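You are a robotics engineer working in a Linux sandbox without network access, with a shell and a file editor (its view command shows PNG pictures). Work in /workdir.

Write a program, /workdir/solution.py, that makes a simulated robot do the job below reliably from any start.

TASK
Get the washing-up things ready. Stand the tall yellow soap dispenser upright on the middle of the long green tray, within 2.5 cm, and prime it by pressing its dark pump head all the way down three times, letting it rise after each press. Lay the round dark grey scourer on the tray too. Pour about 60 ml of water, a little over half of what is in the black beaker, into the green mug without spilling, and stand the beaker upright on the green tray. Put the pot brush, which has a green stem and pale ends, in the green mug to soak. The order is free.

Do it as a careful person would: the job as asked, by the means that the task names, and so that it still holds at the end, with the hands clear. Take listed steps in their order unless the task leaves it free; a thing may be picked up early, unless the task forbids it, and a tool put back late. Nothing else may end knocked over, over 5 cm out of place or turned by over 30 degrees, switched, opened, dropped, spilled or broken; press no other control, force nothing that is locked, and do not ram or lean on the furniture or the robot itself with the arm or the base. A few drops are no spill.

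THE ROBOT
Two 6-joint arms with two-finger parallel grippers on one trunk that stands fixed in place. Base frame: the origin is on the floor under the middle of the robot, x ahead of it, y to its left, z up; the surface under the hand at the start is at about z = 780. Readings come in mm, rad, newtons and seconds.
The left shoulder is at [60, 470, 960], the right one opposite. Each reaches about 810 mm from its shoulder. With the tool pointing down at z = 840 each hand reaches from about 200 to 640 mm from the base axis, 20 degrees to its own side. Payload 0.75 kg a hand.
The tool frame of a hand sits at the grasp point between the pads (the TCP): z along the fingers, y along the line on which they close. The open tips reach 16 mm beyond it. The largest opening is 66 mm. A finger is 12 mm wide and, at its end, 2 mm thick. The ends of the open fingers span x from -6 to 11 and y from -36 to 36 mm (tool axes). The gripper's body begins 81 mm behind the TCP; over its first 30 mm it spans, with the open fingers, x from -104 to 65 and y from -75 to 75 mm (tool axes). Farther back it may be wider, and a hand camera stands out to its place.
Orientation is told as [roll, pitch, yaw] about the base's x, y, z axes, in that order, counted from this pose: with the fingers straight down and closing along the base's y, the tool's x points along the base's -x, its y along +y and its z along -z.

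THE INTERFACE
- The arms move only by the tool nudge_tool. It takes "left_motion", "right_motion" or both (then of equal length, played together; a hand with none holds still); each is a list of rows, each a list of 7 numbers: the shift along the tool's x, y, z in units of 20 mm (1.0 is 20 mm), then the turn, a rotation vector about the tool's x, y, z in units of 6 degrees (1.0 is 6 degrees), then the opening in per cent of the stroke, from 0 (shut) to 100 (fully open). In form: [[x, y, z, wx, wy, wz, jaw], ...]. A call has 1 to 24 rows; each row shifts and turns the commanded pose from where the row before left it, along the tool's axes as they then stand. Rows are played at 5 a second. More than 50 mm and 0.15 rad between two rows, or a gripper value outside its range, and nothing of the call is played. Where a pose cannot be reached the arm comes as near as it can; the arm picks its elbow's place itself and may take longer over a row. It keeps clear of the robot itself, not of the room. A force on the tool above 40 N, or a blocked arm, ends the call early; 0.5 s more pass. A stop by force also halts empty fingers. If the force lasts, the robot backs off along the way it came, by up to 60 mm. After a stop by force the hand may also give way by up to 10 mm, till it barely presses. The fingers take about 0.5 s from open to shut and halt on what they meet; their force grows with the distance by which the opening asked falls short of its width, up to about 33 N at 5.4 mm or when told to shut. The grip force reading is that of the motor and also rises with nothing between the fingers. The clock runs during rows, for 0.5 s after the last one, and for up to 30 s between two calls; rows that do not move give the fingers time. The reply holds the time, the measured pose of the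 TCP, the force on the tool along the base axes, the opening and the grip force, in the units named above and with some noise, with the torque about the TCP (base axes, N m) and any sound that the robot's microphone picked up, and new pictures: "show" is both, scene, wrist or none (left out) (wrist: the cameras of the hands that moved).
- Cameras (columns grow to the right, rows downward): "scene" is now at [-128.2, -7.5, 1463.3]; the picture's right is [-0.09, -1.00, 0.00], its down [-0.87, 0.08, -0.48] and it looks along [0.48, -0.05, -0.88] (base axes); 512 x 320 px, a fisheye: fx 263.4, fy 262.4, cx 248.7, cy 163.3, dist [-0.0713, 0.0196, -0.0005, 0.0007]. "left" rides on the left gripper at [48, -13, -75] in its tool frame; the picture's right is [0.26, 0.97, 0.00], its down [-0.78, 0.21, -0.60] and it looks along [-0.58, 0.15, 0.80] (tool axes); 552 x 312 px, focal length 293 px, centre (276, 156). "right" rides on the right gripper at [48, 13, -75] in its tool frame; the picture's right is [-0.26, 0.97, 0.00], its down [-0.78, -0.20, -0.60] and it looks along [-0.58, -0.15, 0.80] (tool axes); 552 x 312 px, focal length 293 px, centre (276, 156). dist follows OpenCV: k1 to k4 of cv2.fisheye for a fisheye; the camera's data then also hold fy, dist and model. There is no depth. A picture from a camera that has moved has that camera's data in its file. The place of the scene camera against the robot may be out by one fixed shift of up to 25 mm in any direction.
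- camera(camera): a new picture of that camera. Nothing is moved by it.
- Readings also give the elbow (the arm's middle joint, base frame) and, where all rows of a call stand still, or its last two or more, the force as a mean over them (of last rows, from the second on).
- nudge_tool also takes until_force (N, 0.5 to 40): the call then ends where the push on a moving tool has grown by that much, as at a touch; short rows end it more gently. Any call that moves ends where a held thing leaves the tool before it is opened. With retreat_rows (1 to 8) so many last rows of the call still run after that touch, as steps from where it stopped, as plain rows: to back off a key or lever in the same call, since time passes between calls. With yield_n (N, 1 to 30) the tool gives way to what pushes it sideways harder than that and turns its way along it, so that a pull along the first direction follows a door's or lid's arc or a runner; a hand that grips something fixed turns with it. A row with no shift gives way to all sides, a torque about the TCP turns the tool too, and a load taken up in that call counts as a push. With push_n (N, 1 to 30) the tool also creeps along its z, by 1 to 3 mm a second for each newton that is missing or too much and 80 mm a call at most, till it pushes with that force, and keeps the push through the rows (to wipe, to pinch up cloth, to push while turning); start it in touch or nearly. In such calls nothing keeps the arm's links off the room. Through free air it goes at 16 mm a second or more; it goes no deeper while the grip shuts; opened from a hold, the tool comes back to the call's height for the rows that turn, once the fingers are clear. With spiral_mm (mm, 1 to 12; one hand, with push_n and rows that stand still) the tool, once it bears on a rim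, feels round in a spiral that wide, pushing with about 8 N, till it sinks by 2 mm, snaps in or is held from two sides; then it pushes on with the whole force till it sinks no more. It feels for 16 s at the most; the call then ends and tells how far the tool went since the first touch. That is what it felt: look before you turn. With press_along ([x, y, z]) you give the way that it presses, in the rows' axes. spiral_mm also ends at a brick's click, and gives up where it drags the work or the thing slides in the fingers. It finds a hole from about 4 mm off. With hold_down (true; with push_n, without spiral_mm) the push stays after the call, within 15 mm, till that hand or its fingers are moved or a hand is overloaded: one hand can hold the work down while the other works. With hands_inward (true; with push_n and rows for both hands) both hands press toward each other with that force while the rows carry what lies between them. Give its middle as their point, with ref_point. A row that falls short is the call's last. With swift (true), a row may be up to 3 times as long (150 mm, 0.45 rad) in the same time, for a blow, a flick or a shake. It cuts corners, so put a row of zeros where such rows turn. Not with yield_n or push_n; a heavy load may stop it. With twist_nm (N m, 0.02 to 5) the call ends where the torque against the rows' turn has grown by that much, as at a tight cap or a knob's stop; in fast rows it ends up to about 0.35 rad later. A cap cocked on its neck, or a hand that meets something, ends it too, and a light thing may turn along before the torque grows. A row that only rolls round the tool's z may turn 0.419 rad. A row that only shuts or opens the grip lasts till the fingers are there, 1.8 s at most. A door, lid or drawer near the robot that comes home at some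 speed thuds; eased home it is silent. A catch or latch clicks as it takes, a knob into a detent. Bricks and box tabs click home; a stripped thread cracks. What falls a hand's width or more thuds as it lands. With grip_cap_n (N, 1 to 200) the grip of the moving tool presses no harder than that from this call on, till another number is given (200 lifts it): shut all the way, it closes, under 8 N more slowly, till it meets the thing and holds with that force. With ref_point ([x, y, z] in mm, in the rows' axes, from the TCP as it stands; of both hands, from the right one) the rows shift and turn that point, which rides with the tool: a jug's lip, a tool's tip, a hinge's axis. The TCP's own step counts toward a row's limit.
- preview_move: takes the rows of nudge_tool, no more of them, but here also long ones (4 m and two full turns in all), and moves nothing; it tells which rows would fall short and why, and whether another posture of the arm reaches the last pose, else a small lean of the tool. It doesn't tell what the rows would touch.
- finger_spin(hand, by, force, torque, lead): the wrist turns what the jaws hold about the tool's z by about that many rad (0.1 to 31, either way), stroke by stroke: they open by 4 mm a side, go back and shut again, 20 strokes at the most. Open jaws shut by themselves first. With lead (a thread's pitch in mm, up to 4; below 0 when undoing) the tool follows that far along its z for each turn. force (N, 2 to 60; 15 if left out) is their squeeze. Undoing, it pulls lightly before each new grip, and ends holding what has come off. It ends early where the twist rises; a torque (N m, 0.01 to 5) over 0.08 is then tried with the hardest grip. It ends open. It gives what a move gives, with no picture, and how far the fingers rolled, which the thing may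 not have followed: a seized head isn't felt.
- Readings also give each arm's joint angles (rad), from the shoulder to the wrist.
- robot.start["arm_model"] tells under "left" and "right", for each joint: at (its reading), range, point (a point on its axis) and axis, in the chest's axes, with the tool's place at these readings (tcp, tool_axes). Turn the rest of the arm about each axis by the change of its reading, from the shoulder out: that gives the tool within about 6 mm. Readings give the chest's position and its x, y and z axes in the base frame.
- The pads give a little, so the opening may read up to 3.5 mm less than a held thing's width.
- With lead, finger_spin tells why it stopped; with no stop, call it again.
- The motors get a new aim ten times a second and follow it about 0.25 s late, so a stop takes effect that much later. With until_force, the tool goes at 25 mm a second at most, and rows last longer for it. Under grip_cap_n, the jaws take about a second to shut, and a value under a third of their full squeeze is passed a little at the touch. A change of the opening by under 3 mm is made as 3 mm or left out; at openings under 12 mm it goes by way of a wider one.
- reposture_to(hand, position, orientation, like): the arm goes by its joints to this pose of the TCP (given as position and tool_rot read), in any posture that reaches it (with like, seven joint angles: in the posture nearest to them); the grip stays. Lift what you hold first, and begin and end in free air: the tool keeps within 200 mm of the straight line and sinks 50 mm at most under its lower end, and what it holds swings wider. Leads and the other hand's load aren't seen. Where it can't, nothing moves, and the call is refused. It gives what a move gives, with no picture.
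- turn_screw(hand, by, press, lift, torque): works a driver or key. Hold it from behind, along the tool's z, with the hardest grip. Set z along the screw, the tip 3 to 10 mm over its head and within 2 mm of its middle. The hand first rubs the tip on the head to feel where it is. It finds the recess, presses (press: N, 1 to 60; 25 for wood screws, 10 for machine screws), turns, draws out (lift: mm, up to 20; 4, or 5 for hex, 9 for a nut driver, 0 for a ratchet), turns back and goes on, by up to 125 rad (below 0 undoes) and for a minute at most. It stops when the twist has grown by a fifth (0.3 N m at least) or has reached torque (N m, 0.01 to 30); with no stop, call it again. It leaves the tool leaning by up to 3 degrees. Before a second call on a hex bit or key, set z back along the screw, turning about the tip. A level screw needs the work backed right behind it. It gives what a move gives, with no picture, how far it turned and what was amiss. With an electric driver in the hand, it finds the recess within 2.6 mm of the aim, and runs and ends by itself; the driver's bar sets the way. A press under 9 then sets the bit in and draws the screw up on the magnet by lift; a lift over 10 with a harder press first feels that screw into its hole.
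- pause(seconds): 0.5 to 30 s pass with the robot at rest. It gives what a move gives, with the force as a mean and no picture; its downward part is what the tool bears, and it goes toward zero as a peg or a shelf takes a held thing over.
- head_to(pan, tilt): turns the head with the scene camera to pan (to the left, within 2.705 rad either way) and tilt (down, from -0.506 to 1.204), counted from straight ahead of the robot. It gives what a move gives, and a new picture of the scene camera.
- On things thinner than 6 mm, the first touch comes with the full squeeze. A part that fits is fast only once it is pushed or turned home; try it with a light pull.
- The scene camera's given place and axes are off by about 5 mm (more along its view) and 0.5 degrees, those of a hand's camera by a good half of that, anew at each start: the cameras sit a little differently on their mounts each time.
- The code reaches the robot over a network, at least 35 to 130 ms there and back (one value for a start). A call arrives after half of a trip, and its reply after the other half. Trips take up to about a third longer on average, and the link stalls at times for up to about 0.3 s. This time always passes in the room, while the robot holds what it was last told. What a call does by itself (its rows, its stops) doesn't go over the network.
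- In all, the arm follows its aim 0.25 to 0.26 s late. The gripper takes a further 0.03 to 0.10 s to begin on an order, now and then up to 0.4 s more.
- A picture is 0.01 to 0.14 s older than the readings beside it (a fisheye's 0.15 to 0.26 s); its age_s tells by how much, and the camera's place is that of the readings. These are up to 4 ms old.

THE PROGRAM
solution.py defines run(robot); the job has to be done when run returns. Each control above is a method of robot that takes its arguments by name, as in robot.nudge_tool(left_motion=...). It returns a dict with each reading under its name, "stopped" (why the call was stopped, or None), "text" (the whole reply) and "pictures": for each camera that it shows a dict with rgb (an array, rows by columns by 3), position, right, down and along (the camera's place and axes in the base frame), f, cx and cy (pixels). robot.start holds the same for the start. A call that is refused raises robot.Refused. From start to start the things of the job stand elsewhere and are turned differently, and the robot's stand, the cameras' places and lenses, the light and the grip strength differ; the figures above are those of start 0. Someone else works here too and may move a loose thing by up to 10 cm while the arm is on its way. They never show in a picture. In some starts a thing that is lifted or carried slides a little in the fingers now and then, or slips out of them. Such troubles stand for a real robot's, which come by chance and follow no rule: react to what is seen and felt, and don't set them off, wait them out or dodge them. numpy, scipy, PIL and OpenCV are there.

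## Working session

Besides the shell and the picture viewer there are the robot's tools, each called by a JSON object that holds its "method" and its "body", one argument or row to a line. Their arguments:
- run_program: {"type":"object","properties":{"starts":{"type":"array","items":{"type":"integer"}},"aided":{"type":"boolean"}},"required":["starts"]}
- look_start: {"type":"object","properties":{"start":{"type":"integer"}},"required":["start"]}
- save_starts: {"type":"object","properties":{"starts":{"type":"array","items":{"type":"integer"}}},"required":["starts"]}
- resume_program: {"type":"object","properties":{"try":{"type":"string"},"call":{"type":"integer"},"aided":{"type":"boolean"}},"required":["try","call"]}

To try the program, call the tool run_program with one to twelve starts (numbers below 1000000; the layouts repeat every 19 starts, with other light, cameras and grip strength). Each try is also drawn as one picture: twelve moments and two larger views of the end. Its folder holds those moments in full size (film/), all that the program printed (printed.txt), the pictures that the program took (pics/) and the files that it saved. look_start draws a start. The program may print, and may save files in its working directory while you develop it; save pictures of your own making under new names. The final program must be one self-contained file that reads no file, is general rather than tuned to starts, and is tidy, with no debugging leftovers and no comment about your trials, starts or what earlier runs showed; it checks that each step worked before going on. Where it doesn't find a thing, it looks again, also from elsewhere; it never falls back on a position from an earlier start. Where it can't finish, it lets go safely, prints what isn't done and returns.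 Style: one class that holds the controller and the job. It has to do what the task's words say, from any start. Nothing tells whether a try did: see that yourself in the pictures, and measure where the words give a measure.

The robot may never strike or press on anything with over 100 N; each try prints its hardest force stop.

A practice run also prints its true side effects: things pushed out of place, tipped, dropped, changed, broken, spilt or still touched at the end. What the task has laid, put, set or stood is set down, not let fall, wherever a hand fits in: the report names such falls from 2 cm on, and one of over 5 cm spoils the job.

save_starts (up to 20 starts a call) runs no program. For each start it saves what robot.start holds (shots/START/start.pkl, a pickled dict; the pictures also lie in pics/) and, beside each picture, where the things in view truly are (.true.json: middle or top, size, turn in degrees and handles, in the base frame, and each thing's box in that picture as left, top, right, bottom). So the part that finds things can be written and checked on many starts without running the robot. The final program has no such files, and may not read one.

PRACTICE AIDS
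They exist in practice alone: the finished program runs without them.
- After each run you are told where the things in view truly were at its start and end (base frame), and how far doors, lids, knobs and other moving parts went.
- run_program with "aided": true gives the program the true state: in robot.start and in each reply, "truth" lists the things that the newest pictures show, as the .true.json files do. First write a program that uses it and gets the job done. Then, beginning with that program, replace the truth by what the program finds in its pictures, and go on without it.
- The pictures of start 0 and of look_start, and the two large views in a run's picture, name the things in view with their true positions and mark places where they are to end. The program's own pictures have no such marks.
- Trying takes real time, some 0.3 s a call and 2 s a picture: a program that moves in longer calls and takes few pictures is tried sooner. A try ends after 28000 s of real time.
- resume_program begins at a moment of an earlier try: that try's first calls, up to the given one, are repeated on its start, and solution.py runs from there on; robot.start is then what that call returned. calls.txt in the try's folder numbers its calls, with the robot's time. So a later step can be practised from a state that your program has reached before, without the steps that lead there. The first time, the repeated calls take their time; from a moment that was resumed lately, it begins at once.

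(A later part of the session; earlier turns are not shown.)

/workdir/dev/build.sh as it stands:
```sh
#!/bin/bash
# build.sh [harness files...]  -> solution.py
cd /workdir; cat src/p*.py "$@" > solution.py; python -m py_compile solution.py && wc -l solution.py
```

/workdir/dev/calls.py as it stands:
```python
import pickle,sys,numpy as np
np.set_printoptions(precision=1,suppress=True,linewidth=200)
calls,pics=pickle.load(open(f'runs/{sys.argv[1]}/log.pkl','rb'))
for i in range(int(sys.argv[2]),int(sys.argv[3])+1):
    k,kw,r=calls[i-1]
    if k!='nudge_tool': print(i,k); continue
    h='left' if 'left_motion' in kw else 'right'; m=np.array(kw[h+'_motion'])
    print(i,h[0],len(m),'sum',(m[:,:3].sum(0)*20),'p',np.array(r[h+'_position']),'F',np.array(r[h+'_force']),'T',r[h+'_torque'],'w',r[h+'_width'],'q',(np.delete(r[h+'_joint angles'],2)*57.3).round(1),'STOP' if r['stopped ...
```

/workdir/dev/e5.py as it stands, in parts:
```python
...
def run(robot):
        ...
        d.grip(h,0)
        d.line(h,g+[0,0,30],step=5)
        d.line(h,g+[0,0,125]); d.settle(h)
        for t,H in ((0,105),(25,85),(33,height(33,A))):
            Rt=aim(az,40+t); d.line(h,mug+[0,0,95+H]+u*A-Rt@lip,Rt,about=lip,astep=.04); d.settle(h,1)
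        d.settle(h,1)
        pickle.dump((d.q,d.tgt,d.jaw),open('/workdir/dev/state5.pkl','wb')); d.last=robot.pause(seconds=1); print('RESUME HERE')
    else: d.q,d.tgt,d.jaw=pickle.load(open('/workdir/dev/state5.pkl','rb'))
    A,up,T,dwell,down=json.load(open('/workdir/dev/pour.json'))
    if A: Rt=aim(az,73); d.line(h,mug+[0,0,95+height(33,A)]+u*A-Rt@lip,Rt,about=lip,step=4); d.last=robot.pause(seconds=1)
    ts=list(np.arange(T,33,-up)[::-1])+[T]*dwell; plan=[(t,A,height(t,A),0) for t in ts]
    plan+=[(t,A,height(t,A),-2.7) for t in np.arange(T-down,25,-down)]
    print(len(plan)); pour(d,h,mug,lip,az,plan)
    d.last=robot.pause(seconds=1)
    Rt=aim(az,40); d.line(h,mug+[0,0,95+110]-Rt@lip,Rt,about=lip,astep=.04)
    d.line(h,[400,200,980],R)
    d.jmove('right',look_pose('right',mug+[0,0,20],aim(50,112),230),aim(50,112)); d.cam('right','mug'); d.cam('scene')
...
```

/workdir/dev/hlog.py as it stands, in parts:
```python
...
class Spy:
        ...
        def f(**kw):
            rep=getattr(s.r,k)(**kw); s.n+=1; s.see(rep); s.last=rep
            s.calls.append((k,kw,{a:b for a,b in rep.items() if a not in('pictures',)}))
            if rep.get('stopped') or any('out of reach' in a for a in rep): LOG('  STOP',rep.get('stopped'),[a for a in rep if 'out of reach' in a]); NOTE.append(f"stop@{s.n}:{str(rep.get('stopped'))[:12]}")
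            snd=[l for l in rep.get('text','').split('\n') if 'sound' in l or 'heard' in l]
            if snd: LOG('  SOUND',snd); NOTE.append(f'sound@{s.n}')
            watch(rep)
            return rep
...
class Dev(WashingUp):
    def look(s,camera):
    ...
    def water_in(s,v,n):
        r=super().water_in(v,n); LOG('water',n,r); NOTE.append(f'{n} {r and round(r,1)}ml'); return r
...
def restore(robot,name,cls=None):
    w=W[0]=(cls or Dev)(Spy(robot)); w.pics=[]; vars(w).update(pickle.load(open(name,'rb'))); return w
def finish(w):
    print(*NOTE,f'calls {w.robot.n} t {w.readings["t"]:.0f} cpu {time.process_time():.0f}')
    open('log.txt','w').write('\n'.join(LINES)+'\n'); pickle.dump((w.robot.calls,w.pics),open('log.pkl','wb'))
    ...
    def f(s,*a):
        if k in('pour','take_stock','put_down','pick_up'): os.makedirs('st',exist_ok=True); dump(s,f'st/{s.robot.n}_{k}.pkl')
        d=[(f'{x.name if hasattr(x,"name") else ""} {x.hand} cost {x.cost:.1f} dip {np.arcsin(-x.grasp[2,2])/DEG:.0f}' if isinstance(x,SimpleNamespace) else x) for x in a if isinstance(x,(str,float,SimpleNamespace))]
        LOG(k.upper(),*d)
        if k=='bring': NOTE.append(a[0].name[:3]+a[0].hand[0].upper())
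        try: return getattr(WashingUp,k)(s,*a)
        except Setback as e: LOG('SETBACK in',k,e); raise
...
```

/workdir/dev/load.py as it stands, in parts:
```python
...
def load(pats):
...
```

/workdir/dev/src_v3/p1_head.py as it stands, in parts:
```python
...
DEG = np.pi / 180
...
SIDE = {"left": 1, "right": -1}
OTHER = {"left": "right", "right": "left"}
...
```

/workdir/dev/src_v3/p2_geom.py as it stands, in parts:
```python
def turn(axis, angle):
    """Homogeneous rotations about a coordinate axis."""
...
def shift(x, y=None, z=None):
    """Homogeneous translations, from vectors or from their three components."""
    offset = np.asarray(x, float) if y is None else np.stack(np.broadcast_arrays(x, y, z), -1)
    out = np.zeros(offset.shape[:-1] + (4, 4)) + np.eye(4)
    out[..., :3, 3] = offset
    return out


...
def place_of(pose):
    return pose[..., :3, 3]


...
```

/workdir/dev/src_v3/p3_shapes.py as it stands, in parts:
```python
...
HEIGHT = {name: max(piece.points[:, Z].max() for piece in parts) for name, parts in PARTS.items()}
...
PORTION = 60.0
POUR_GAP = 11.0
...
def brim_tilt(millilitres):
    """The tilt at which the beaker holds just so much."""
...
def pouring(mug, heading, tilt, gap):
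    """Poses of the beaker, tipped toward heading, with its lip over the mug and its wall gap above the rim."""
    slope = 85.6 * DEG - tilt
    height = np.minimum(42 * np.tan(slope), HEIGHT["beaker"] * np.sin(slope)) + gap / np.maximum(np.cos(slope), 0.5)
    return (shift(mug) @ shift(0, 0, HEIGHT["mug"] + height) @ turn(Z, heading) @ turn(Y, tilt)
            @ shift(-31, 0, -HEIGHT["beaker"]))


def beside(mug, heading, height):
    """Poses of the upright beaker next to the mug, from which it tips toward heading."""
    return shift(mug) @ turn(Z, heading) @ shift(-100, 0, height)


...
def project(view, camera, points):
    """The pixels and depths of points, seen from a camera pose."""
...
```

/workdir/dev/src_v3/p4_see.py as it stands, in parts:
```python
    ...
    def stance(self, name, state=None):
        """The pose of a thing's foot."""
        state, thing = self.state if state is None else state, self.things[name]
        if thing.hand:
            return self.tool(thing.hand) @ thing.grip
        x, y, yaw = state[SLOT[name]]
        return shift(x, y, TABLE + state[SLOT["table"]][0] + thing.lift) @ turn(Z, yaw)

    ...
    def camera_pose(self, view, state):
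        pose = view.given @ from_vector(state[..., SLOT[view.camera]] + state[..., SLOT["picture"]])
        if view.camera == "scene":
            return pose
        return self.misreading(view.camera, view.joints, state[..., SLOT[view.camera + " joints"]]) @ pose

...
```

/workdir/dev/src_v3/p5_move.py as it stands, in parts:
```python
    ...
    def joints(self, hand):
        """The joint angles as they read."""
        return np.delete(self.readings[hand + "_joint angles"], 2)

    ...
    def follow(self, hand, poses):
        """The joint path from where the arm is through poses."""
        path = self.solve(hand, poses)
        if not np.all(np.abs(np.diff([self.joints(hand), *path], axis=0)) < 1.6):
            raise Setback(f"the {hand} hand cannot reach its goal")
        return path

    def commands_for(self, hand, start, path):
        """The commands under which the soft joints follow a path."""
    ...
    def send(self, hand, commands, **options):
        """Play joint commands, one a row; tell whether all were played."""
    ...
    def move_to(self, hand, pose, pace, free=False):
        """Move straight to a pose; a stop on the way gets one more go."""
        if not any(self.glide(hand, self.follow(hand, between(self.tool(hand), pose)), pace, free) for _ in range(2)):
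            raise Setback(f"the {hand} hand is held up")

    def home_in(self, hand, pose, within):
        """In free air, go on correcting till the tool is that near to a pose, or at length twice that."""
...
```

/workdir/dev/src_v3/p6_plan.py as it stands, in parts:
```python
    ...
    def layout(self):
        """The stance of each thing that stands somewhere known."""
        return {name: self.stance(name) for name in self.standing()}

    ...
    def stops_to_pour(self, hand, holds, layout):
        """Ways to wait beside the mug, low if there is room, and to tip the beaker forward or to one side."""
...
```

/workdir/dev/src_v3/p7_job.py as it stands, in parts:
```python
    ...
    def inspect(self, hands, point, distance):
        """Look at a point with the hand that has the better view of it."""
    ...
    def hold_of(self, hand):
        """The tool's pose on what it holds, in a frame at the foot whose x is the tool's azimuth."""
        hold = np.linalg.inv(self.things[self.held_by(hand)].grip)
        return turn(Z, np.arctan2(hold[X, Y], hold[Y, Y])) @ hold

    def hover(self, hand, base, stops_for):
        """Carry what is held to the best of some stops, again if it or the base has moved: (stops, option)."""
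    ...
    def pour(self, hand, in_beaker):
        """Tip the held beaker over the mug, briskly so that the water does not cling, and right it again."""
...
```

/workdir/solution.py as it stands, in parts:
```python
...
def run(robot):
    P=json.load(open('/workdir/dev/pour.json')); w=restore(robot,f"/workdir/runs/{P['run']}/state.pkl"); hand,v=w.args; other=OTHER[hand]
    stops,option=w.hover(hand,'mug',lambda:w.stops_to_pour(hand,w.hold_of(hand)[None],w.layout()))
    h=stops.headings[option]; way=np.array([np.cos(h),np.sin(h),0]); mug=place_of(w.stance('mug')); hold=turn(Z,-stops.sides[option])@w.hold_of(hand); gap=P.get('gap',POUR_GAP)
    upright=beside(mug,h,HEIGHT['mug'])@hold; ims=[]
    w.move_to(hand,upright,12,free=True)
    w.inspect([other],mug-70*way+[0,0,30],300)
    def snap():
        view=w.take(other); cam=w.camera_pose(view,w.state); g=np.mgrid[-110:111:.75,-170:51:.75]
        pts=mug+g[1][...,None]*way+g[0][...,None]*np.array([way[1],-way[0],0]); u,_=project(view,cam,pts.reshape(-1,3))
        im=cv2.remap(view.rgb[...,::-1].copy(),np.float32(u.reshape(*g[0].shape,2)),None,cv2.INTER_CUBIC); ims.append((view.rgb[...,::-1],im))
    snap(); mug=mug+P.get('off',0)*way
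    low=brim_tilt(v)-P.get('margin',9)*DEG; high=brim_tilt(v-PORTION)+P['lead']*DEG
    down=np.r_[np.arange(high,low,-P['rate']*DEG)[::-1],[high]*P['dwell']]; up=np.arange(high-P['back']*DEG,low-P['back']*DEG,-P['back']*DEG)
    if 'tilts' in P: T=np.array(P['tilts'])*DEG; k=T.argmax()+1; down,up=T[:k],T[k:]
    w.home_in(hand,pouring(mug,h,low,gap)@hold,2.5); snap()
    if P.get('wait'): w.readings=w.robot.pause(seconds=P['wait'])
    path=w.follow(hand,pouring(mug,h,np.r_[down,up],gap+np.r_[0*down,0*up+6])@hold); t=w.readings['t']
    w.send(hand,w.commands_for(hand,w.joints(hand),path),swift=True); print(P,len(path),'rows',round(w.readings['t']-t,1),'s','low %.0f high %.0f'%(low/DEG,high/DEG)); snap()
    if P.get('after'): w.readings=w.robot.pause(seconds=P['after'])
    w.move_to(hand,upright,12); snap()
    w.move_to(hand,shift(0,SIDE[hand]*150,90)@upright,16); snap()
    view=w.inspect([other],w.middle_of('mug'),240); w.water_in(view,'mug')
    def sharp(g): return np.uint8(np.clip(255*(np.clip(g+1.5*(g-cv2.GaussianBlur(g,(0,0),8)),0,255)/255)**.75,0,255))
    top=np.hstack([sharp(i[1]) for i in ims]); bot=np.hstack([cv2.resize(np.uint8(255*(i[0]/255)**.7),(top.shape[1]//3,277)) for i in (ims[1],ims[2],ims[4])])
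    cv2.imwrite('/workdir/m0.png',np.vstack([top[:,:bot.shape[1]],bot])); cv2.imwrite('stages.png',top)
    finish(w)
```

{"method": "resume_program", "body": {
  "try": "024_start1",
  "call": 66
}}

```text
start 1: the program crashed; ended at 132 s after 14 calls; force stops 0; side effects: cup black tipped; spilled 8 ml or g; cup black is still touched; something was spilt; picture: runs/030_start1/film.png
truly, at the start (base frame, mm): soap dispenser middle [534.0, 292.0, 887.0], turned -13.0 degrees; sponge tray middle [613.0, 61.0, 788.0], turned 80.0 degrees; soap pump middle [530.0, 275.0, 1024.0], slid to -0.0 (shut 0.0, open 14.0); steel scourer middle [538.0, -259.0, 793.0], turned 155.0 degrees; beaker middle [483.0, 196.0, 823.0], turned -26.0 degrees; tea mug middle [390.0, 22.0, 828.0], turned 136.0 degrees; pot brush middle [412.0, -193.0, 839.0], turned 36.0 degrees; floor fan vanes middle [62.0, -736.0, 990.0], turned to 0.0 degrees (shut 0.0, open 180.0)
truly, at the end (base frame, mm): soap dispenser middle [606.0, 59.0, 891.0], turned -30.0 degrees; sponge tray middle [613.0, 61.0, 788.0], turned 80.0 degrees; soap pump middle [598.0, 44.0, 1028.0], slid to -0.0 (shut 0.0, open 14.0); steel scourer middle [538.0, -259.0, 793.0], turned 155.0 degrees; beaker middle [432.0, 70.0, 912.0], turned -42.0 degrees; tea mug middle [390.0, 22.0, 828.0], turned 136.0 degrees; pot brush middle [412.0, -193.0, 839.0], turned 36.0 degrees; cartridge lock lever middle [783.0, 11.0, 806.0], slid to 27.7 (shut 0.0, open 28.0); chilli pouch middle [680.0, -190.0, 790.0], turned 0.0 degrees; table stove knob middle [786.0, -35.0, 822.0], turned to 0.0 degrees (shut 0.0, open 150.0); steel rice bowl middle [645.0, 435.0, 808.0], turned -90.0 degrees
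truly, parts that move: soap pump slides from 0 (shut) to 14 (open) mm: -0 at the start, -0 to -0 on the way, -0 at the end; floor fan vanes turns from 0 (shut) to 180 (open) degrees: 0 at the start, 0 to 0 on the way, 0 at the end; cartridge lock lever slides from 0 (shut) to 28 (open) mm: 27.7 at the start, 27.7 to 27.7 on the way, 27.7 at the end; table stove knob turns from 0 (shut) to 150 (open) degrees: 0 at the start, 0 to 0 on the way, 0 at the end; rice cooker cook key slides from 0 (shut) to 2 (open) mm: -0 at the start, -0 to -0 on the way, -0 at the end; rice cooker lid turns from 0 (shut) to 100 (open) degrees: -0 at the start, -0 to -0 on the way, -0 at the end; cartridge cover turns from 0 (shut) to 115 (open) degrees: -0 at the start, -0 to -0 on the way, -0 at the end
{'run': '024_start1', 'rate': 4, 'lead': 7.3, 'dwell': 3, 'back': 7} 19 rows 2.4 s low 32 high 70
Traceback (most recent call last):
  File "solution.py", line 1689, in run
    w.move_to(hand,upright,12); snap()
    ~~~~~~~~~^^^^^^^^^^^^^^^^^
  File "solution.py", line 947, in move_to
    raise Setback(f"the {hand} hand is held up")
<run_path>.Setback: the left hand is held up
```

View /workdir/m0.png

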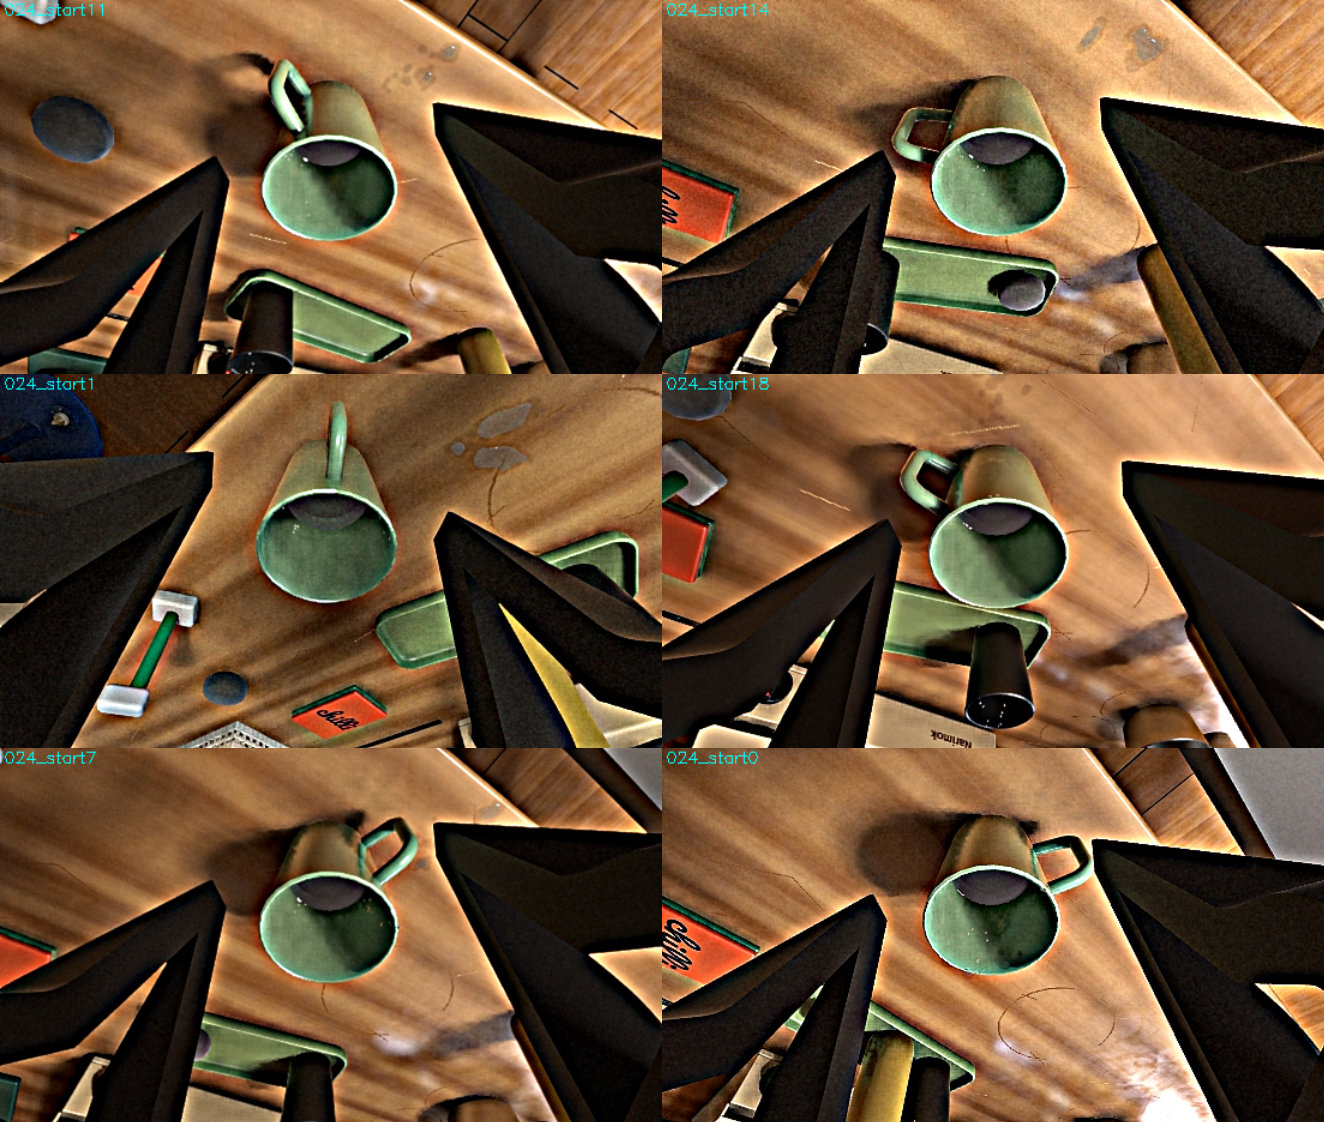

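```bash
cd /workdir; cat runs/030_start1/calls.txt | tail -15; python - <<'E'
import pickle,glob,numpy as np
np.set_printoptions(precision=0,suppress=True,linewidth=200)
for d in sorted(glob.glob('/workdir/runs/02[1-9]*')):
    try: calls,pics=pickle.load(open(d+'/log.pkl','rb'))
    except Exception: continue
    for i,(k,kw,rep) in enumerate(calls):
        ks=[a for a in rep if 'out of reach' in a]
        if ks:
            h=ks[0].split()[0]; o='left' if h=='right' else 'right'
            print(d.split('/')[-1],i+1,h,str(rep[ks[0]])[:150],'q',np.degrees(np.delete(rep[h+'_joint angles'],2)),'p',np.array(rep[h+'_position']),'other',np.array(rep[o+'_position']))
E
```

```text
66 106.7 s camera
67 109.8 s nudge_tool
68 109.9 s camera
69 112.6 s nudge_tool
70 115.6 s nudge_tool
71 121.0 s nudge_tool
72 124.1 s nudge_tool
73 124.2 s camera
74 124.7 s camera
75 127.7 s nudge_tool
76 127.8 s camera
77 130.1 s nudge_tool
78 130.2 s camera
79 131.2 s nudge_tool
80 132.1 s nudge_tool
028_start1 29 left row 8 (row 8: the arm would meet the robot's body; short by 5.0 mm and 0.0 rad) q [ 83.  33. 108. -66.  70. 142.] p [276. 106. 844.] other [ 276. -472. 1180.]
```

```bash
cd /workdir; python dev/calls.py 021_start11 77 81; python - <<'E'
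import pickle
calls,pics=pickle.load(open('/workdir/runs/021_start11/log.pkl','rb'))
print(calls[78][2]['text'][:900])
calls,pics=pickle.load(open('/workdir/runs/028_start1/log.pkl','rb'))
print(calls[28][2]['text'][:900])
E
ls runs/030_start1/ runs/030_start1/pics
```

```text
77 l 7 sum [  5.6 -30.   26.4] p [ 403.1 -147.7  929. ] F [-16.1  26.5  -2.8] T [-0.29, -0.14, 0.06] w 54.3 q [ 58.8  48.9  50.5  13.7  34.4 -53.9] 
78 camera
79 l 19 sum [ -5.   37.9 -34.3] p [ 404.7 -146.3  917.2] F [-13.6  31.9  -3.5] T [-0.27, -0.05, -0.11] w 54.2 q [ 65.9  54.5  40.4 -25.9  46.6 -39.6] STOP
80 l 24 sum [ 10.6  14.2 -15.7] p [ 408.4 -152.1  951.1] F [0.2 0.1 4.1] T [0.16, 0.07, 0.1] w 54.2 q [ 65.2  52.3  40.  -23.5  44.5 -40. ] STOP
81 l 24 sum [ 10.   13.6 -16.1] p [ 409.5 -154.6  979.1] F [-4.9 13.1 -1.2] T [-0.31, -0.03, -0.15] w 54.2 q [ 65.1  50.5  39.2 -23.1  44.  -39.9] STOP
t: 138.2
left_position: [404.7, -146.3, 917.2]
left_tool_rot: [0.768, -0.15, -2.102]
left_force: [-13.6, 31.9, -3.5]
left_torque: [-0.27, -0.05, -0.11]
left_width: 54.2
left_grasp_force: 26.2
left_joint angles: [1.15, 0.951, 0.0, 0.705, -0.452, 0.813, -0.691]
left_elbow: [173.8, 215.0, 1085.9]
right_position: [284.9, -475.2, 1177.4]
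right_tool_rot: [-0.049, 0.002, 0.01]
right_force: [0.9, 0.0, 0.6]
right_torque: [-0.05, 0.0, -0.03]
right_width: 66.0
right_grasp_force: 0.1
right_joint angles: [0.019, -0.367, 0.0, 1.541, -0.054, 1.969, -0.012]
right_elbow: [7.9, -471.1, 1261.0]
left joints allow a turn about the tool's z of: [2.269, -3.665]
chest position: [-0.0, 0.2, 960.0]
chest axes: [[1.0, 0.0, 0.0], [0.0, 1.0, 0.0], [0.0, 0.0, 1.0]]
head pan, tilt: [0.0, 0.82]
stops so far: 1, the hardest at 40 N
stopped in row 16 (left hand): the force on the tool passed its limit at 40 N (the readin
t: 50.8
left_position: [276.2, 105.8, 843.8]
left_tool_rot: [-0.099, -1.04, 0.326]
left_force: [-1.3, 15.8, 4.3]
left_torque: [-0.17, 0.17, -0.31]
left_width: 53.5
left_grasp_force: 33.2
left_joint angles: [1.452, 0.581, 0.0, 1.881, -1.155, 1.222, 2.471]
left_elbow: [84.9, 257.1, 1178.1]
left hand out of reach, approached as far as the arm can: row 8 (row 8: the arm would meet the robot's body; short by 5.0 mm and 0.0 rad)
right_position: [276.2, -471.8, 1179.5]
right_tool_rot: [0.013, 0.047, -0.021]
right_force: [3.0, 0.5, 1.1]
right_torque: [0.01, -0.03, 0.01]
right_width: 66.0
right_grasp_force: 0.0
right_joint angles: [-0.021, -0.361, 0.0, 1.531, 0.014, 2.019, 0.005]
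right_elbow: [9.9, -468.8, 1262.1]
left joints allow a turn about the tool's z of: [0.0, -0.524]
chest position: [0.1, -0.1, 960.1]
chest axes: [[1.0, 0.0, 0.0], [0.0, 1.0, 0.0], [0.0, 0.0, 1.0]]
head pan, tilt: [-0.002,
runs/030_start1/:
calls.txt
film
film.png
ov
pics
printed.txt
solution.py

runs/030_start1/pics:
083_scene.json
083_scene.png
085_scene.json
085_scene.png
091_right.json
091_right.png
092_right.json
092_right.png
095_right.json
095_right.png
097_right.json
097_right.png
```

View /workdir/runs/030_start1/film.png

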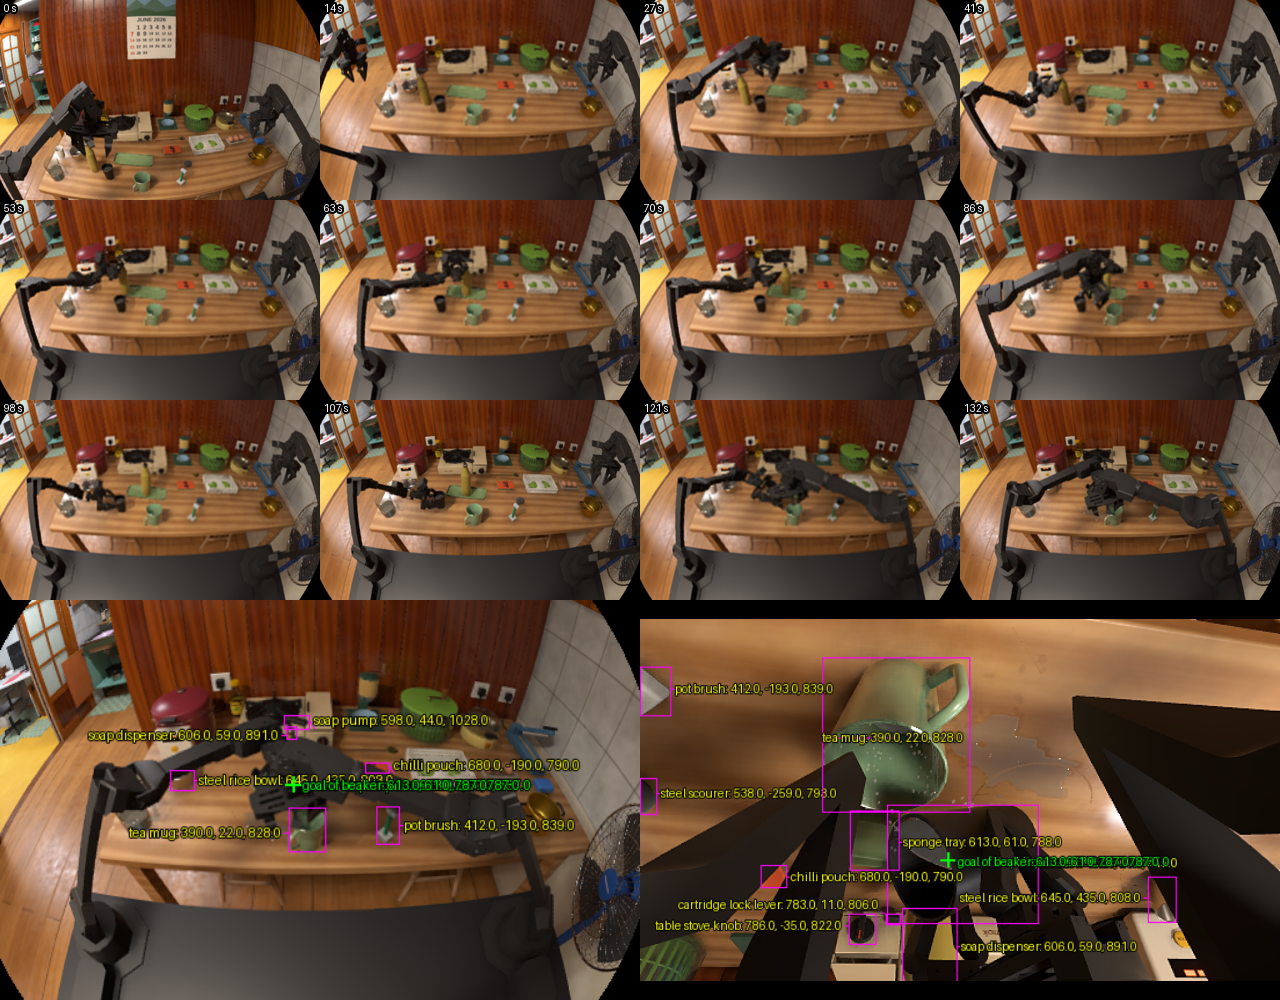

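```bash
cd /workdir; cat > dev/hvar.py <<'E'

import json
def run(robot):
    P=json.load(open('/workdir/dev/pour.json')); w=restore(robot,f"/workdir/runs/{P['run']}/state.pkl"); hand,v=w.args; other=OTHER[hand]
    stops,option=w.hover(hand,'mug',lambda:w.stops_to_pour(hand,w.hold_of(hand)[None],w.layout()))
    h=stops.headings[option]; way=np.array([np.cos(h),np.sin(h),0]); mug0=place_of(w.stance('mug')); hold=turn(Z,-stops.sides[option])@w.hold_of(hand); gap=P.get('gap',POUR_GAP)
    upright=beside(mug0,h,HEIGHT['mug'])@hold
    w.move_to(hand,upright,12,free=True)
    mug=mug0+P.get('off',0)*way
    low=brim_tilt(v)-P.get('margin',9)*DEG; high=brim_tilt(v-PORTION)+P.get('lead',7.3)*DEG; back=P.get('back',7)*DEG
    down=np.r_[np.arange(high,low,-P.get('rate',4)*DEG)[::-1],[high]*P.get('dwell',3)]; up=np.arange(high-back,low-back,-back)
    if 'tilts' in P: T=np.array(P['tilts'])*DEG; k=len(T)-T[::-1].argmax(); down,up=T[:k],T[k:]
    w.home_in(hand,pouring(mug,h,low,gap)@hold,2.5); w.look('scene')
    if P.get('wait'): w.readings=w.robot.pause(seconds=P['wait'])
    t=w.readings['t']
    if not P.get('dry'):
        path=w.follow(hand,pouring(mug,h,np.r_[down,up],gap+np.r_[0*down,0*up+6])@hold)
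        ok=w.send(hand,w.commands_for(hand,w.joints(hand),path),swift=True); print(ok,len(path),'rows',round(w.readings['t']-t,1),'s','low %.0f high %.0f'%(low/DEG,high/DEG))
    if P.get('after'): w.readings=w.robot.pause(seconds=P['after'])
    w.move_to(hand,upright,12)
    w.move_to(hand,shift(30,SIDE[hand]*260,120)@upright,20)
    view=w.inspect([other],mug0-45*way+[0,0,30],270); ml=w.water_in(view,'mug')
    cam=w.camera_pose(view,w.state); g=np.mgrid[-80:81:.6,-150:61:.6]
    pts=mug0+g[1][...,None]*way+g[0][...,None]*np.array([way[1],-way[0],0]); u,_=project(view,cam,pts.reshape(-1,3))
    g=cv2.remap(view.rgb[...,::-1].copy(),np.float32(u.reshape(*g[0].shape,2)),None,cv2.INTER_CUBIC)
    im=np.uint8(255*(np.clip(g+1.5*(g-cv2.GaussianBlur(g,(0,0),10)),0,255)/255)**.75)
    cv2.putText(im,P.pop('run')[4:]+' %s ml'%(ml and round(ml)),(3,12),0,.45,(255,255,0)); cv2.putText(im,str(P).replace("'",'').replace(' ','')[1:-1][:60],(3,262),0,.4,(255,255,0))
    cv2.imwrite('drips.png',im); finish(w)
E
cat > dev/dm.py <<'E'
import sys,glob,cv2,numpy as np
F=[f for f in sorted(glob.glob('/workdir/runs/*/drips.png')) if int(f.split('/')[-2][:3])>=int(sys.argv[1])]
I=[cv2.imread(f) for f in F]; n=min(4,len(I))
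while len(I)%n: I.append(0*I[0])
cv2.imwrite('/workdir/m0.png',np.vstack([np.hstack(I[i:i+n]) for i in range(0,len(I),n)]))
E
dev/build.sh dev/hlog.py dev/hvar.py; echo '{"run":"024_start1"}' > dev/pour.json
```

```text
1694 solution.py
```

{"method": "resume_program", "body": {
  "try": "024_start1",
  "call": 66
}}

```text
start 1: the program ran to its end; ended at 133 s after 11 calls; force stops 0; side effects: cup black is still touched; picture: runs/031_start1/film.png
truly, at the start (base frame, mm): soap dispenser middle [534.0, 292.0, 887.0], turned -13.0 degrees; sponge tray middle [613.0, 61.0, 788.0], turned 80.0 degrees; soap pump middle [530.0, 275.0, 1024.0], slid to -0.0 (shut 0.0, open 14.0); steel scourer middle [538.0, -259.0, 793.0], turned 155.0 degrees; beaker middle [483.0, 196.0, 823.0], turned -26.0 degrees; tea mug middle [390.0, 22.0, 828.0], turned 136.0 degrees; pot brush middle [412.0, -193.0, 839.0], turned 36.0 degrees; floor fan vanes middle [62.0, -736.0, 990.0], turned to 0.0 degrees (shut 0.0, open 180.0)
truly, at the end (base frame, mm): soap dispenser middle [606.0, 59.0, 891.0], turned -30.0 degrees; sponge tray middle [613.0, 61.0, 788.0], turned 80.0 degrees; soap pump middle [598.0, 44.0, 1028.0], slid to -0.0 (shut 0.0, open 14.0); steel scourer middle [538.0, -259.0, 793.0], turned 155.0 degrees; beaker middle [473.0, 360.0, 1039.0], turned -55.0 degrees; tea mug middle [390.0, 22.0, 828.0], turned 136.0 degrees; pot brush middle [412.0, -193.0, 839.0], turned 36.0 degrees; water jug middle [450.0, 510.0, 845.0], turned -90.0 degrees; steel rice bowl middle [645.0, 435.0, 808.0], turned -90.0 degrees; rice measure middle [640.0, 570.0, 815.0], turned -90.0 degrees; rice cooker cook key middle [747.0, 480.0, 842.0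], slid to -0.0 (shut 0.0, open 2.0); chilli pouch middle [680.0, -190.0, 790.0], turned 0.0 degrees; kelp pouch middle [680.0, -190.0, 783.0], turned 0.0 degrees; rice cooker lid middle [889.0, 480.0, 955.0], turned to -0.0 degrees (shut 0.0, open 100.0)
truly, parts that move: soap pump slides from 0 (shut) to 14 (open) mm: -0 at the start, -0 to -0 on the way, -0 at the end; floor fan vanes turns from 0 (shut) to 180 (open) degrees: 0 at the start, 0 to 0 on the way, 0 at the end; cartridge lock lever slides from 0 (shut) to 28 (open) mm: 27.7 at the start, 27.7 to 27.7 on the way, 27.7 at the end; table stove knob turns from 0 (shut) to 150 (open) degrees: 0 at the start, 0 to 0 on the way, 0 at the end; rice cooker lid turns from 0 (shut) to 100 (open) degrees: -0 at the start, -0 to -0 on the way, -0 at the end; rice cooker cook key slides from 0 (shut) to 2 (open) mm: -0 at the start, -0 to -0 on the way, -0 at the end
True 19 rows 4.8 s low 32 high 70
mug 62.4ml calls 11 t 133 cpu 2
```

```bash
cd /workdir; echo '{"run":"024_start1","dry":1}' > dev/pour.json
```

```text
(no output)
```

{"method": "resume_program", "body": {
  "try": "024_start1",
  "call": 66
}}

```text
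start 1: the program ran to its end; ended at 129 s after 10 calls; force stops 0; side effects: cup black is still touched; picture: runs/032_start1/film.png
truly, at the start (base frame, mm): soap dispenser middle [534.0, 292.0, 887.0], turned -13.0 degrees; sponge tray middle [613.0, 61.0, 788.0], turned 80.0 degrees; soap pump middle [530.0, 275.0, 1024.0], slid to -0.0 (shut 0.0, open 14.0); steel scourer middle [538.0, -259.0, 793.0], turned 155.0 degrees; beaker middle [483.0, 196.0, 823.0], turned -26.0 degrees; tea mug middle [390.0, 22.0, 828.0], turned 136.0 degrees; pot brush middle [412.0, -193.0, 839.0], turned 36.0 degrees; floor fan vanes middle [62.0, -736.0, 990.0], turned to 0.0 degrees (shut 0.0, open 180.0)
truly, at the end (base frame, mm): soap dispenser middle [606.0, 59.0, 891.0], turned -30.0 degrees; sponge tray middle [613.0, 61.0, 788.0], turned 80.0 degrees; soap pump middle [598.0, 44.0, 1028.0], slid to -0.0 (shut 0.0, open 14.0); steel scourer middle [538.0, -259.0, 793.0], turned 155.0 degrees; beaker middle [474.0, 358.0, 1037.0], turned -58.0 degrees; tea mug middle [390.0, 22.0, 828.0], turned 136.0 degrees; pot brush middle [412.0, -193.0, 839.0], turned 36.0 degrees; water jug middle [450.0, 510.0, 845.0], turned -90.0 degrees; steel rice bowl middle [645.0, 435.0, 808.0], turned -90.0 degrees; rice measure middle [640.0, 570.0, 815.0], turned -90.0 degrees; chilli pouch middle [680.0, -190.0, 790.0], turned 0.0 degrees; kelp pouch middle [680.0, -190.0, 783.0], turned 0.0 degrees; rice cooker lid middle [889.0, 480.0, 955.0], turned to -0.0 degrees (shut 0.0, open 100.0)
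truly, parts that move: soap pump slides from 0 (shut) to 14 (open) mm: -0 at the start, -0 to -0 on the way, -0 at the end; floor fan vanes turns from 0 (shut) to 180 (open) degrees: 0 at the start, 0 to 0 on the way, 0 at the end; cartridge lock lever slides from 0 (shut) to 28 (open) mm: 27.7 at the start, 27.7 to 27.7 on the way, 27.7 at the end; table stove knob turns from 0 (shut) to 150 (open) degrees: 0 at the start, 0 to 0 on the way, 0 at the end; rice cooker lid turns from 0 (shut) to 100 (open) degrees: -0 at the start, -0 to -0 on the way, -0 at the end
mug Noneml calls 10 t 128 cpu 2
```

```bash
cd /workdir; echo '{"run":"024_start1","rate":8,"lead":14,"dwell":2,"back":12}' > dev/pour.json
```

```text
(no output)
```

{"method": "resume_program", "body": {
  "try": "024_start1",
  "call": 66
}}

```text
start 1: the program ran to its end; ended at 131 s after 11 calls; force stops 0; side effects: cup black is still touched; picture: runs/033_start1/film.png
truly, at the start (base frame, mm): soap dispenser middle [534.0, 292.0, 887.0], turned -13.0 degrees; sponge tray middle [613.0, 61.0, 788.0], turned 80.0 degrees; soap pump middle [530.0, 275.0, 1024.0], slid to -0.0 (shut 0.0, open 14.0); steel scourer middle [538.0, -259.0, 793.0], turned 155.0 degrees; beaker middle [483.0, 196.0, 823.0], turned -26.0 degrees; tea mug middle [390.0, 22.0, 828.0], turned 136.0 degrees; pot brush middle [412.0, -193.0, 839.0], turned 36.0 degrees; floor fan vanes middle [62.0, -736.0, 990.0], turned to 0.0 degrees (shut 0.0, open 180.0)
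truly, at the end (base frame, mm): soap dispenser middle [606.0, 59.0, 891.0], turned -30.0 degrees; sponge tray middle [613.0, 61.0, 788.0], turned 80.0 degrees; soap pump middle [598.0, 44.0, 1028.0], slid to -0.0 (shut 0.0, open 14.0); steel scourer middle [538.0, -259.0, 793.0], turned 155.0 degrees; beaker middle [472.0, 360.0, 1039.0], turned -56.0 degrees; tea mug middle [390.0, 22.0, 828.0], turned 136.0 degrees; pot brush middle [412.0, -193.0, 839.0], turned 36.0 degrees; water jug middle [450.0, 510.0, 845.0], turned -90.0 degrees; steel rice bowl middle [645.0, 435.0, 808.0], turned -90.0 degrees; rice measure middle [640.0, 570.0, 815.0], turned -90.0 degrees; rice cooker cook key middle [747.0, 480.0, 842.0], slid to -0.0 (shut 0.0, open 2.0); chilli pouch middle [680.0, -190.0, 790.0], turned 0.0 degrees; kelp pouch middle [680.0, -190.0, 783.0], turned 0.0 degrees; rice cooker lid middle [889.0, 480.0, 955.0], turned to -0.0 degrees (shut 0.0, open 100.0)
truly, parts that move: soap pump slides from 0 (shut) to 14 (open) mm: -0 at the start, -0 to -0 on the way, -0 at the end; floor fan vanes turns from 0 (shut) to 180 (open) degrees: 0 at the start, 0 to 0 on the way, 0 at the end; cartridge lock lever slides from 0 (shut) to 28 (open) mm: 27.7 at the start, 27.7 to 27.7 on the way, 27.7 at the end; table stove knob turns from 0 (shut) to 150 (open) degrees: 0 at the start, 0 to 0 on the way, 0 at the end; rice cooker lid turns from 0 (shut) to 100 (open) degrees: -0 at the start, -0 to -0 on the way, -0 at the end; rice cooker cook key slides from 0 (shut) to 2 (open) mm: -0 at the start, -0 to -0 on the way, -0 at the end
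True 12 rows 3.5 s low 32 high 77
mug 76.8ml calls 11 t 131 cpu 2
```

```bash
cd /workdir; echo '{"run":"024_start1","off":10}' > dev/pour.json
```

```text
(no output)
```

{"method": "resume_program", "body": {
  "try": "024_start1",
  "call": 66
}}

```text
start 1: the program ran to its end; ended at 133 s after 11 calls; force stops 0; side effects: cup black is still touched; picture: runs/034_start1/film.png
truly, at the start (base frame, mm): soap dispenser middle [534.0, 292.0, 887.0], turned -13.0 degrees; sponge tray middle [613.0, 61.0, 788.0], turned 80.0 degrees; soap pump middle [530.0, 275.0, 1024.0], slid to -0.0 (shut 0.0, open 14.0); steel scourer middle [538.0, -259.0, 793.0], turned 155.0 degrees; beaker middle [483.0, 196.0, 823.0], turned -26.0 degrees; tea mug middle [390.0, 22.0, 828.0], turned 136.0 degrees; pot brush middle [412.0, -193.0, 839.0], turned 36.0 degrees; floor fan vanes middle [62.0, -736.0, 990.0], turned to 0.0 degrees (shut 0.0, open 180.0)
truly, at the end (base frame, mm): soap dispenser middle [606.0, 59.0, 891.0], turned -30.0 degrees; sponge tray middle [613.0, 61.0, 788.0], turned 80.0 degrees; soap pump middle [598.0, 44.0, 1028.0], slid to -0.0 (shut 0.0, open 14.0); steel scourer middle [538.0, -259.0, 793.0], turned 155.0 degrees; beaker middle [473.0, 361.0, 1040.0], turned -54.0 degrees; tea mug middle [390.0, 22.0, 828.0], turned 136.0 degrees; pot brush middle [412.0, -193.0, 839.0], turned 36.0 degrees; water jug middle [450.0, 510.0, 845.0], turned -90.0 degrees; steel rice bowl middle [645.0, 435.0, 808.0], turned -90.0 degrees; rice measure middle [640.0, 570.0, 815.0], turned -90.0 degrees; chilli pouch middle [680.0, -190.0, 790.0], turned 0.0 degrees; kelp pouch middle [680.0, -190.0, 783.0], turned 0.0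 degrees; rice cooker lid middle [889.0, 480.0, 955.0], turned to -0.0 degrees (shut 0.0, open 100.0)
truly, parts that move: soap pump slides from 0 (shut) to 14 (open) mm: -0 at the start, -0 to -0 on the way, -0 at the end; floor fan vanes turns from 0 (shut) to 180 (open) degrees: 0 at the start, 0 to 0 on the way, 0 at the end; cartridge lock lever slides from 0 (shut) to 28 (open) mm: 27.7 at the start, 27.7 to 27.7 on the way, 27.7 at the end; table stove knob turns from 0 (shut) to 150 (open) degrees: 0 at the start, 0 to 0 on the way, 0 at the end; rice cooker lid turns from 0 (shut) to 100 (open) degrees: -0 at the start, -0 to -0 on the way, -0 at the end
True 19 rows 4.9 s low 32 high 70
mug 64.7ml calls 11 t 133 cpu 2
```

```bash
cd /workdir; python dev/dm.py 31
```

```text
(no output)
```

View /workdir/m0.png

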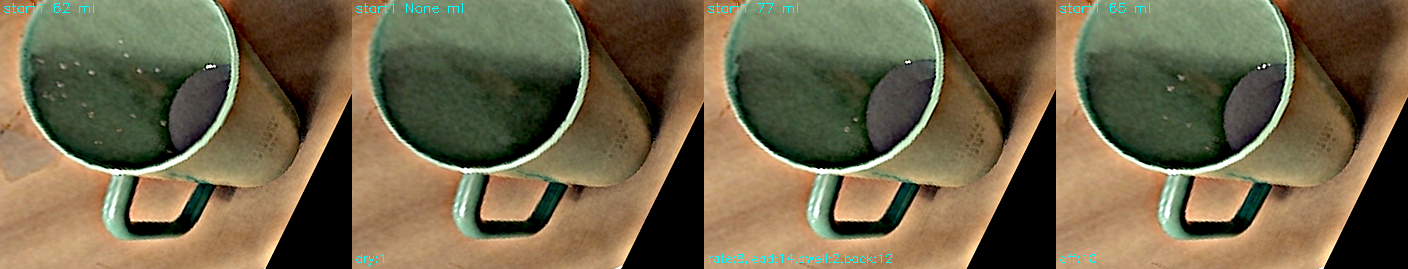

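```bash
cd /workdir; cat > dev/last.py <<'E'
import sys,glob,cv2,numpy as np
I=[]
for r in sys.argv[1:]:
    d=glob.glob('/workdir/runs/%03d_*'%int(r))[0]; g=cv2.imread(sorted(glob.glob(d+'/pics/*.png'))[-1]).astype(np.float32)
    im=np.uint8(255*(np.clip(g+1.5*(g-cv2.GaussianBlur(g,(0,0),8)),0,255)/255)**.8); cv2.putText(im,d.split('/')[-1],(3,12),0,.45,(255,255,0)); I.append(im)
while len(I)%2: I.append(0*I[0])
cv2.imwrite('/workdir/m0.png',np.vstack([np.hstack(I[i:i+2]) for i in range(0,len(I),2)]))
E
python dev/last.py 31 32 33 34
```

```text
(no output)
```

View /workdir/m0.png

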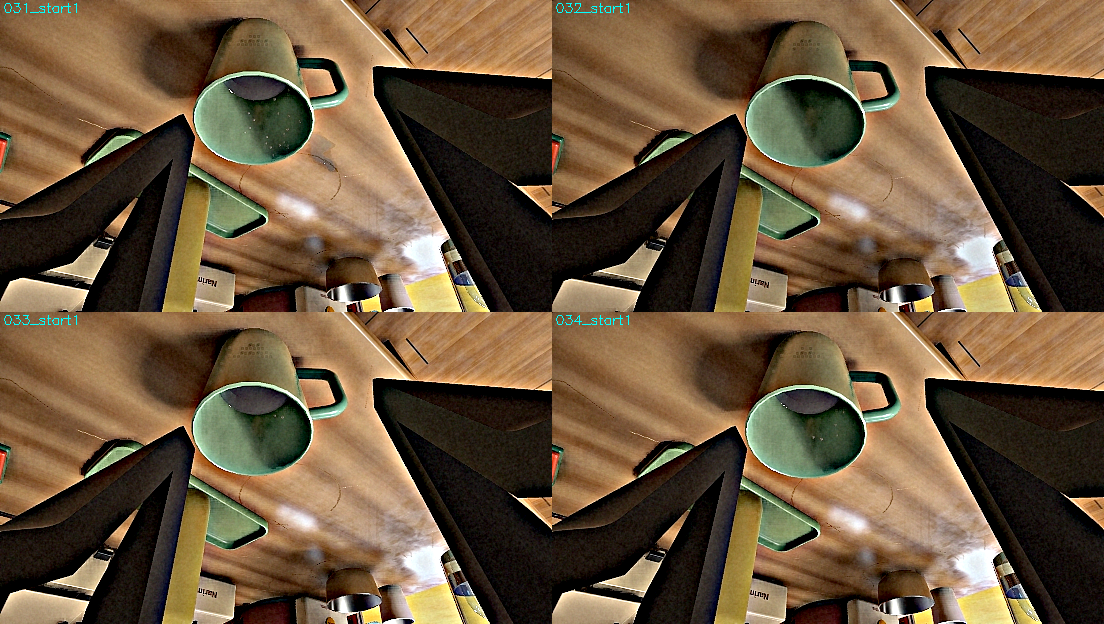

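```bash
cd /workdir; cat > dev/flow.py <<'E'
exec(open('/workdir/solution.py').read().split('# ---- development')[0])
Vs=np.linspace(5,125,200); BT=brim_tilt(Vs)/DEG
def sim(T,k,d0,p,V=112,tau=.12,low=32):
    t=np.arange(0,len(T)*.2+1.5,.005); cmd=np.interp(t,np.arange(len(T)+1)*.2,np.r_[low,T]); th=low; Q=[]; V0=V
    for c in cmd:
        th+=(c-th)*.005/tau; q=k*max(th-np.interp(V,Vs,BT)-d0,0)**p; V-=q*.005; Q.append(q)
    Q=np.array(Q); return V0-V,Q.max(),[round(Q[Q<c].sum()*.005,1) for c in (8,16,30)],round((Q>0).sum()*.005,2)
def prof(rate,lead,dwell,back,V=112):
    low=brim_tilt(V)/DEG-9; high=brim_tilt(V-60)/DEG+lead
    return np.r_[np.arange(high,low,-rate)[::-1],[high]*dwell,np.arange(high-back,low-back,-back)]
if __name__=='__main__':
  print(brim_tilt(np.array([112,81,52,35.]))/DEG)
  for d0,p in ((5,1.5),(5,2),(3,2),(3,2.5)):
    for k in (.3,.6,1,2,4,8):
        a,b=sim(prof(4,7.3,3,7),k,d0,p),sim(prof(8,14,2,12),k,d0,p)
        if 52<a[0]<66: print(d0,p,k,'base %.1f Q%.0f'%a[:2],*a[2:],'brisk %.1f Q%.0f'%b[:2],*b[2:])
E
python dev/flow.py
```

```text
[41.38299611 54.2526652  63.06921395 68.4334394 ]
5 1.5 2 base 54.6 Q50 [np.float64(0.8), np.float64(2.9), np.float64(15.0)] 1.89 brisk 66.8 Q93 [np.float64(0.4), np.float64(1.3), np.float64(4.1)] 1.27
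5 1.5 4 base 61.2 Q58 [np.float64(0.6), np.float64(3.0), np.float64(11.3)] 1.82 brisk 76.9 Q114 [np.float64(0.3), np.float64(0.9), np.float64(3.1)] 1.2
5 1.5 8 base 64.7 Q64 [np.float64(0.6), np.float64(3.2), np.float64(8.9)] 1.76 brisk 82.5 Q128 [np.float64(0.2), np.float64(0.7), np.float64(3.4)] 1.14
5 2 1 base 56.2 Q55 [np.float64(0.8), np.float64(3.4), np.float64(12.8)] 1.88 brisk 72.1 Q111 [np.float64(0.4), np.float64(1.2), np.float64(3.6)] 1.24
5 2 2 base 60.7 Q61 [np.float64(0.6), np.float64(3.6), np.float64(10.6)] 1.82 brisk 78.2 Q125 [np.float64(0.3), np.float64(1.0), np.float64(3.6)] 1.19
5 2 4 base 63.5 Q65 [np.float64(0.8), np.float64(3.6), np.float64(8.8)] 1.78 brisk 81.8 Q133 [np.float64(0.2), np.float64(0.9), np.float64(4.0)] 1.16
5 2 8 base 65.2 Q67 [np.float64(1.1), np.float64(3.2), np.float64(7.4)] 1.76 brisk 83.9 Q135 [np.float64(0.2), np.float64(1.2), np.float64(3.9)] 1.13
3 2 0.6 base 58.0 Q53 [np.float64(0.9), np.float64(3.2), np.float64(14.5)] 2.02 brisk 71.9 Q105 [np.float64(0.5), np.float64(1.4), np.float64(4.1)] 1.32
3 2 1 base 62.8 Q59 [np.float64(0.7), np.float64(3.3), np.float64(12.5)] 1.98 brisk 78.4 Q118 [np.float64(0.4), np.float64(1.2), np.float64(3.6)] 1.28
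3 2.5 0.3 base 60.1 Q59 [np.float64(0.8), np.float64(3.7), np.float64(12.6)] 2.0 brisk 76.4 Q120 [np.float64(0.4), np.float64(1.3), np.float64(3.7)] 1.3
3 2.5 0.6 base 64.5 Q63 [np.float64(0.8), np.float64(3.8), np.float64(10.7)] 1.96 brisk 81.7 Q130 [np.float64(0.4), np.float64(1.0), np.float64(4.2)] 1.26
```

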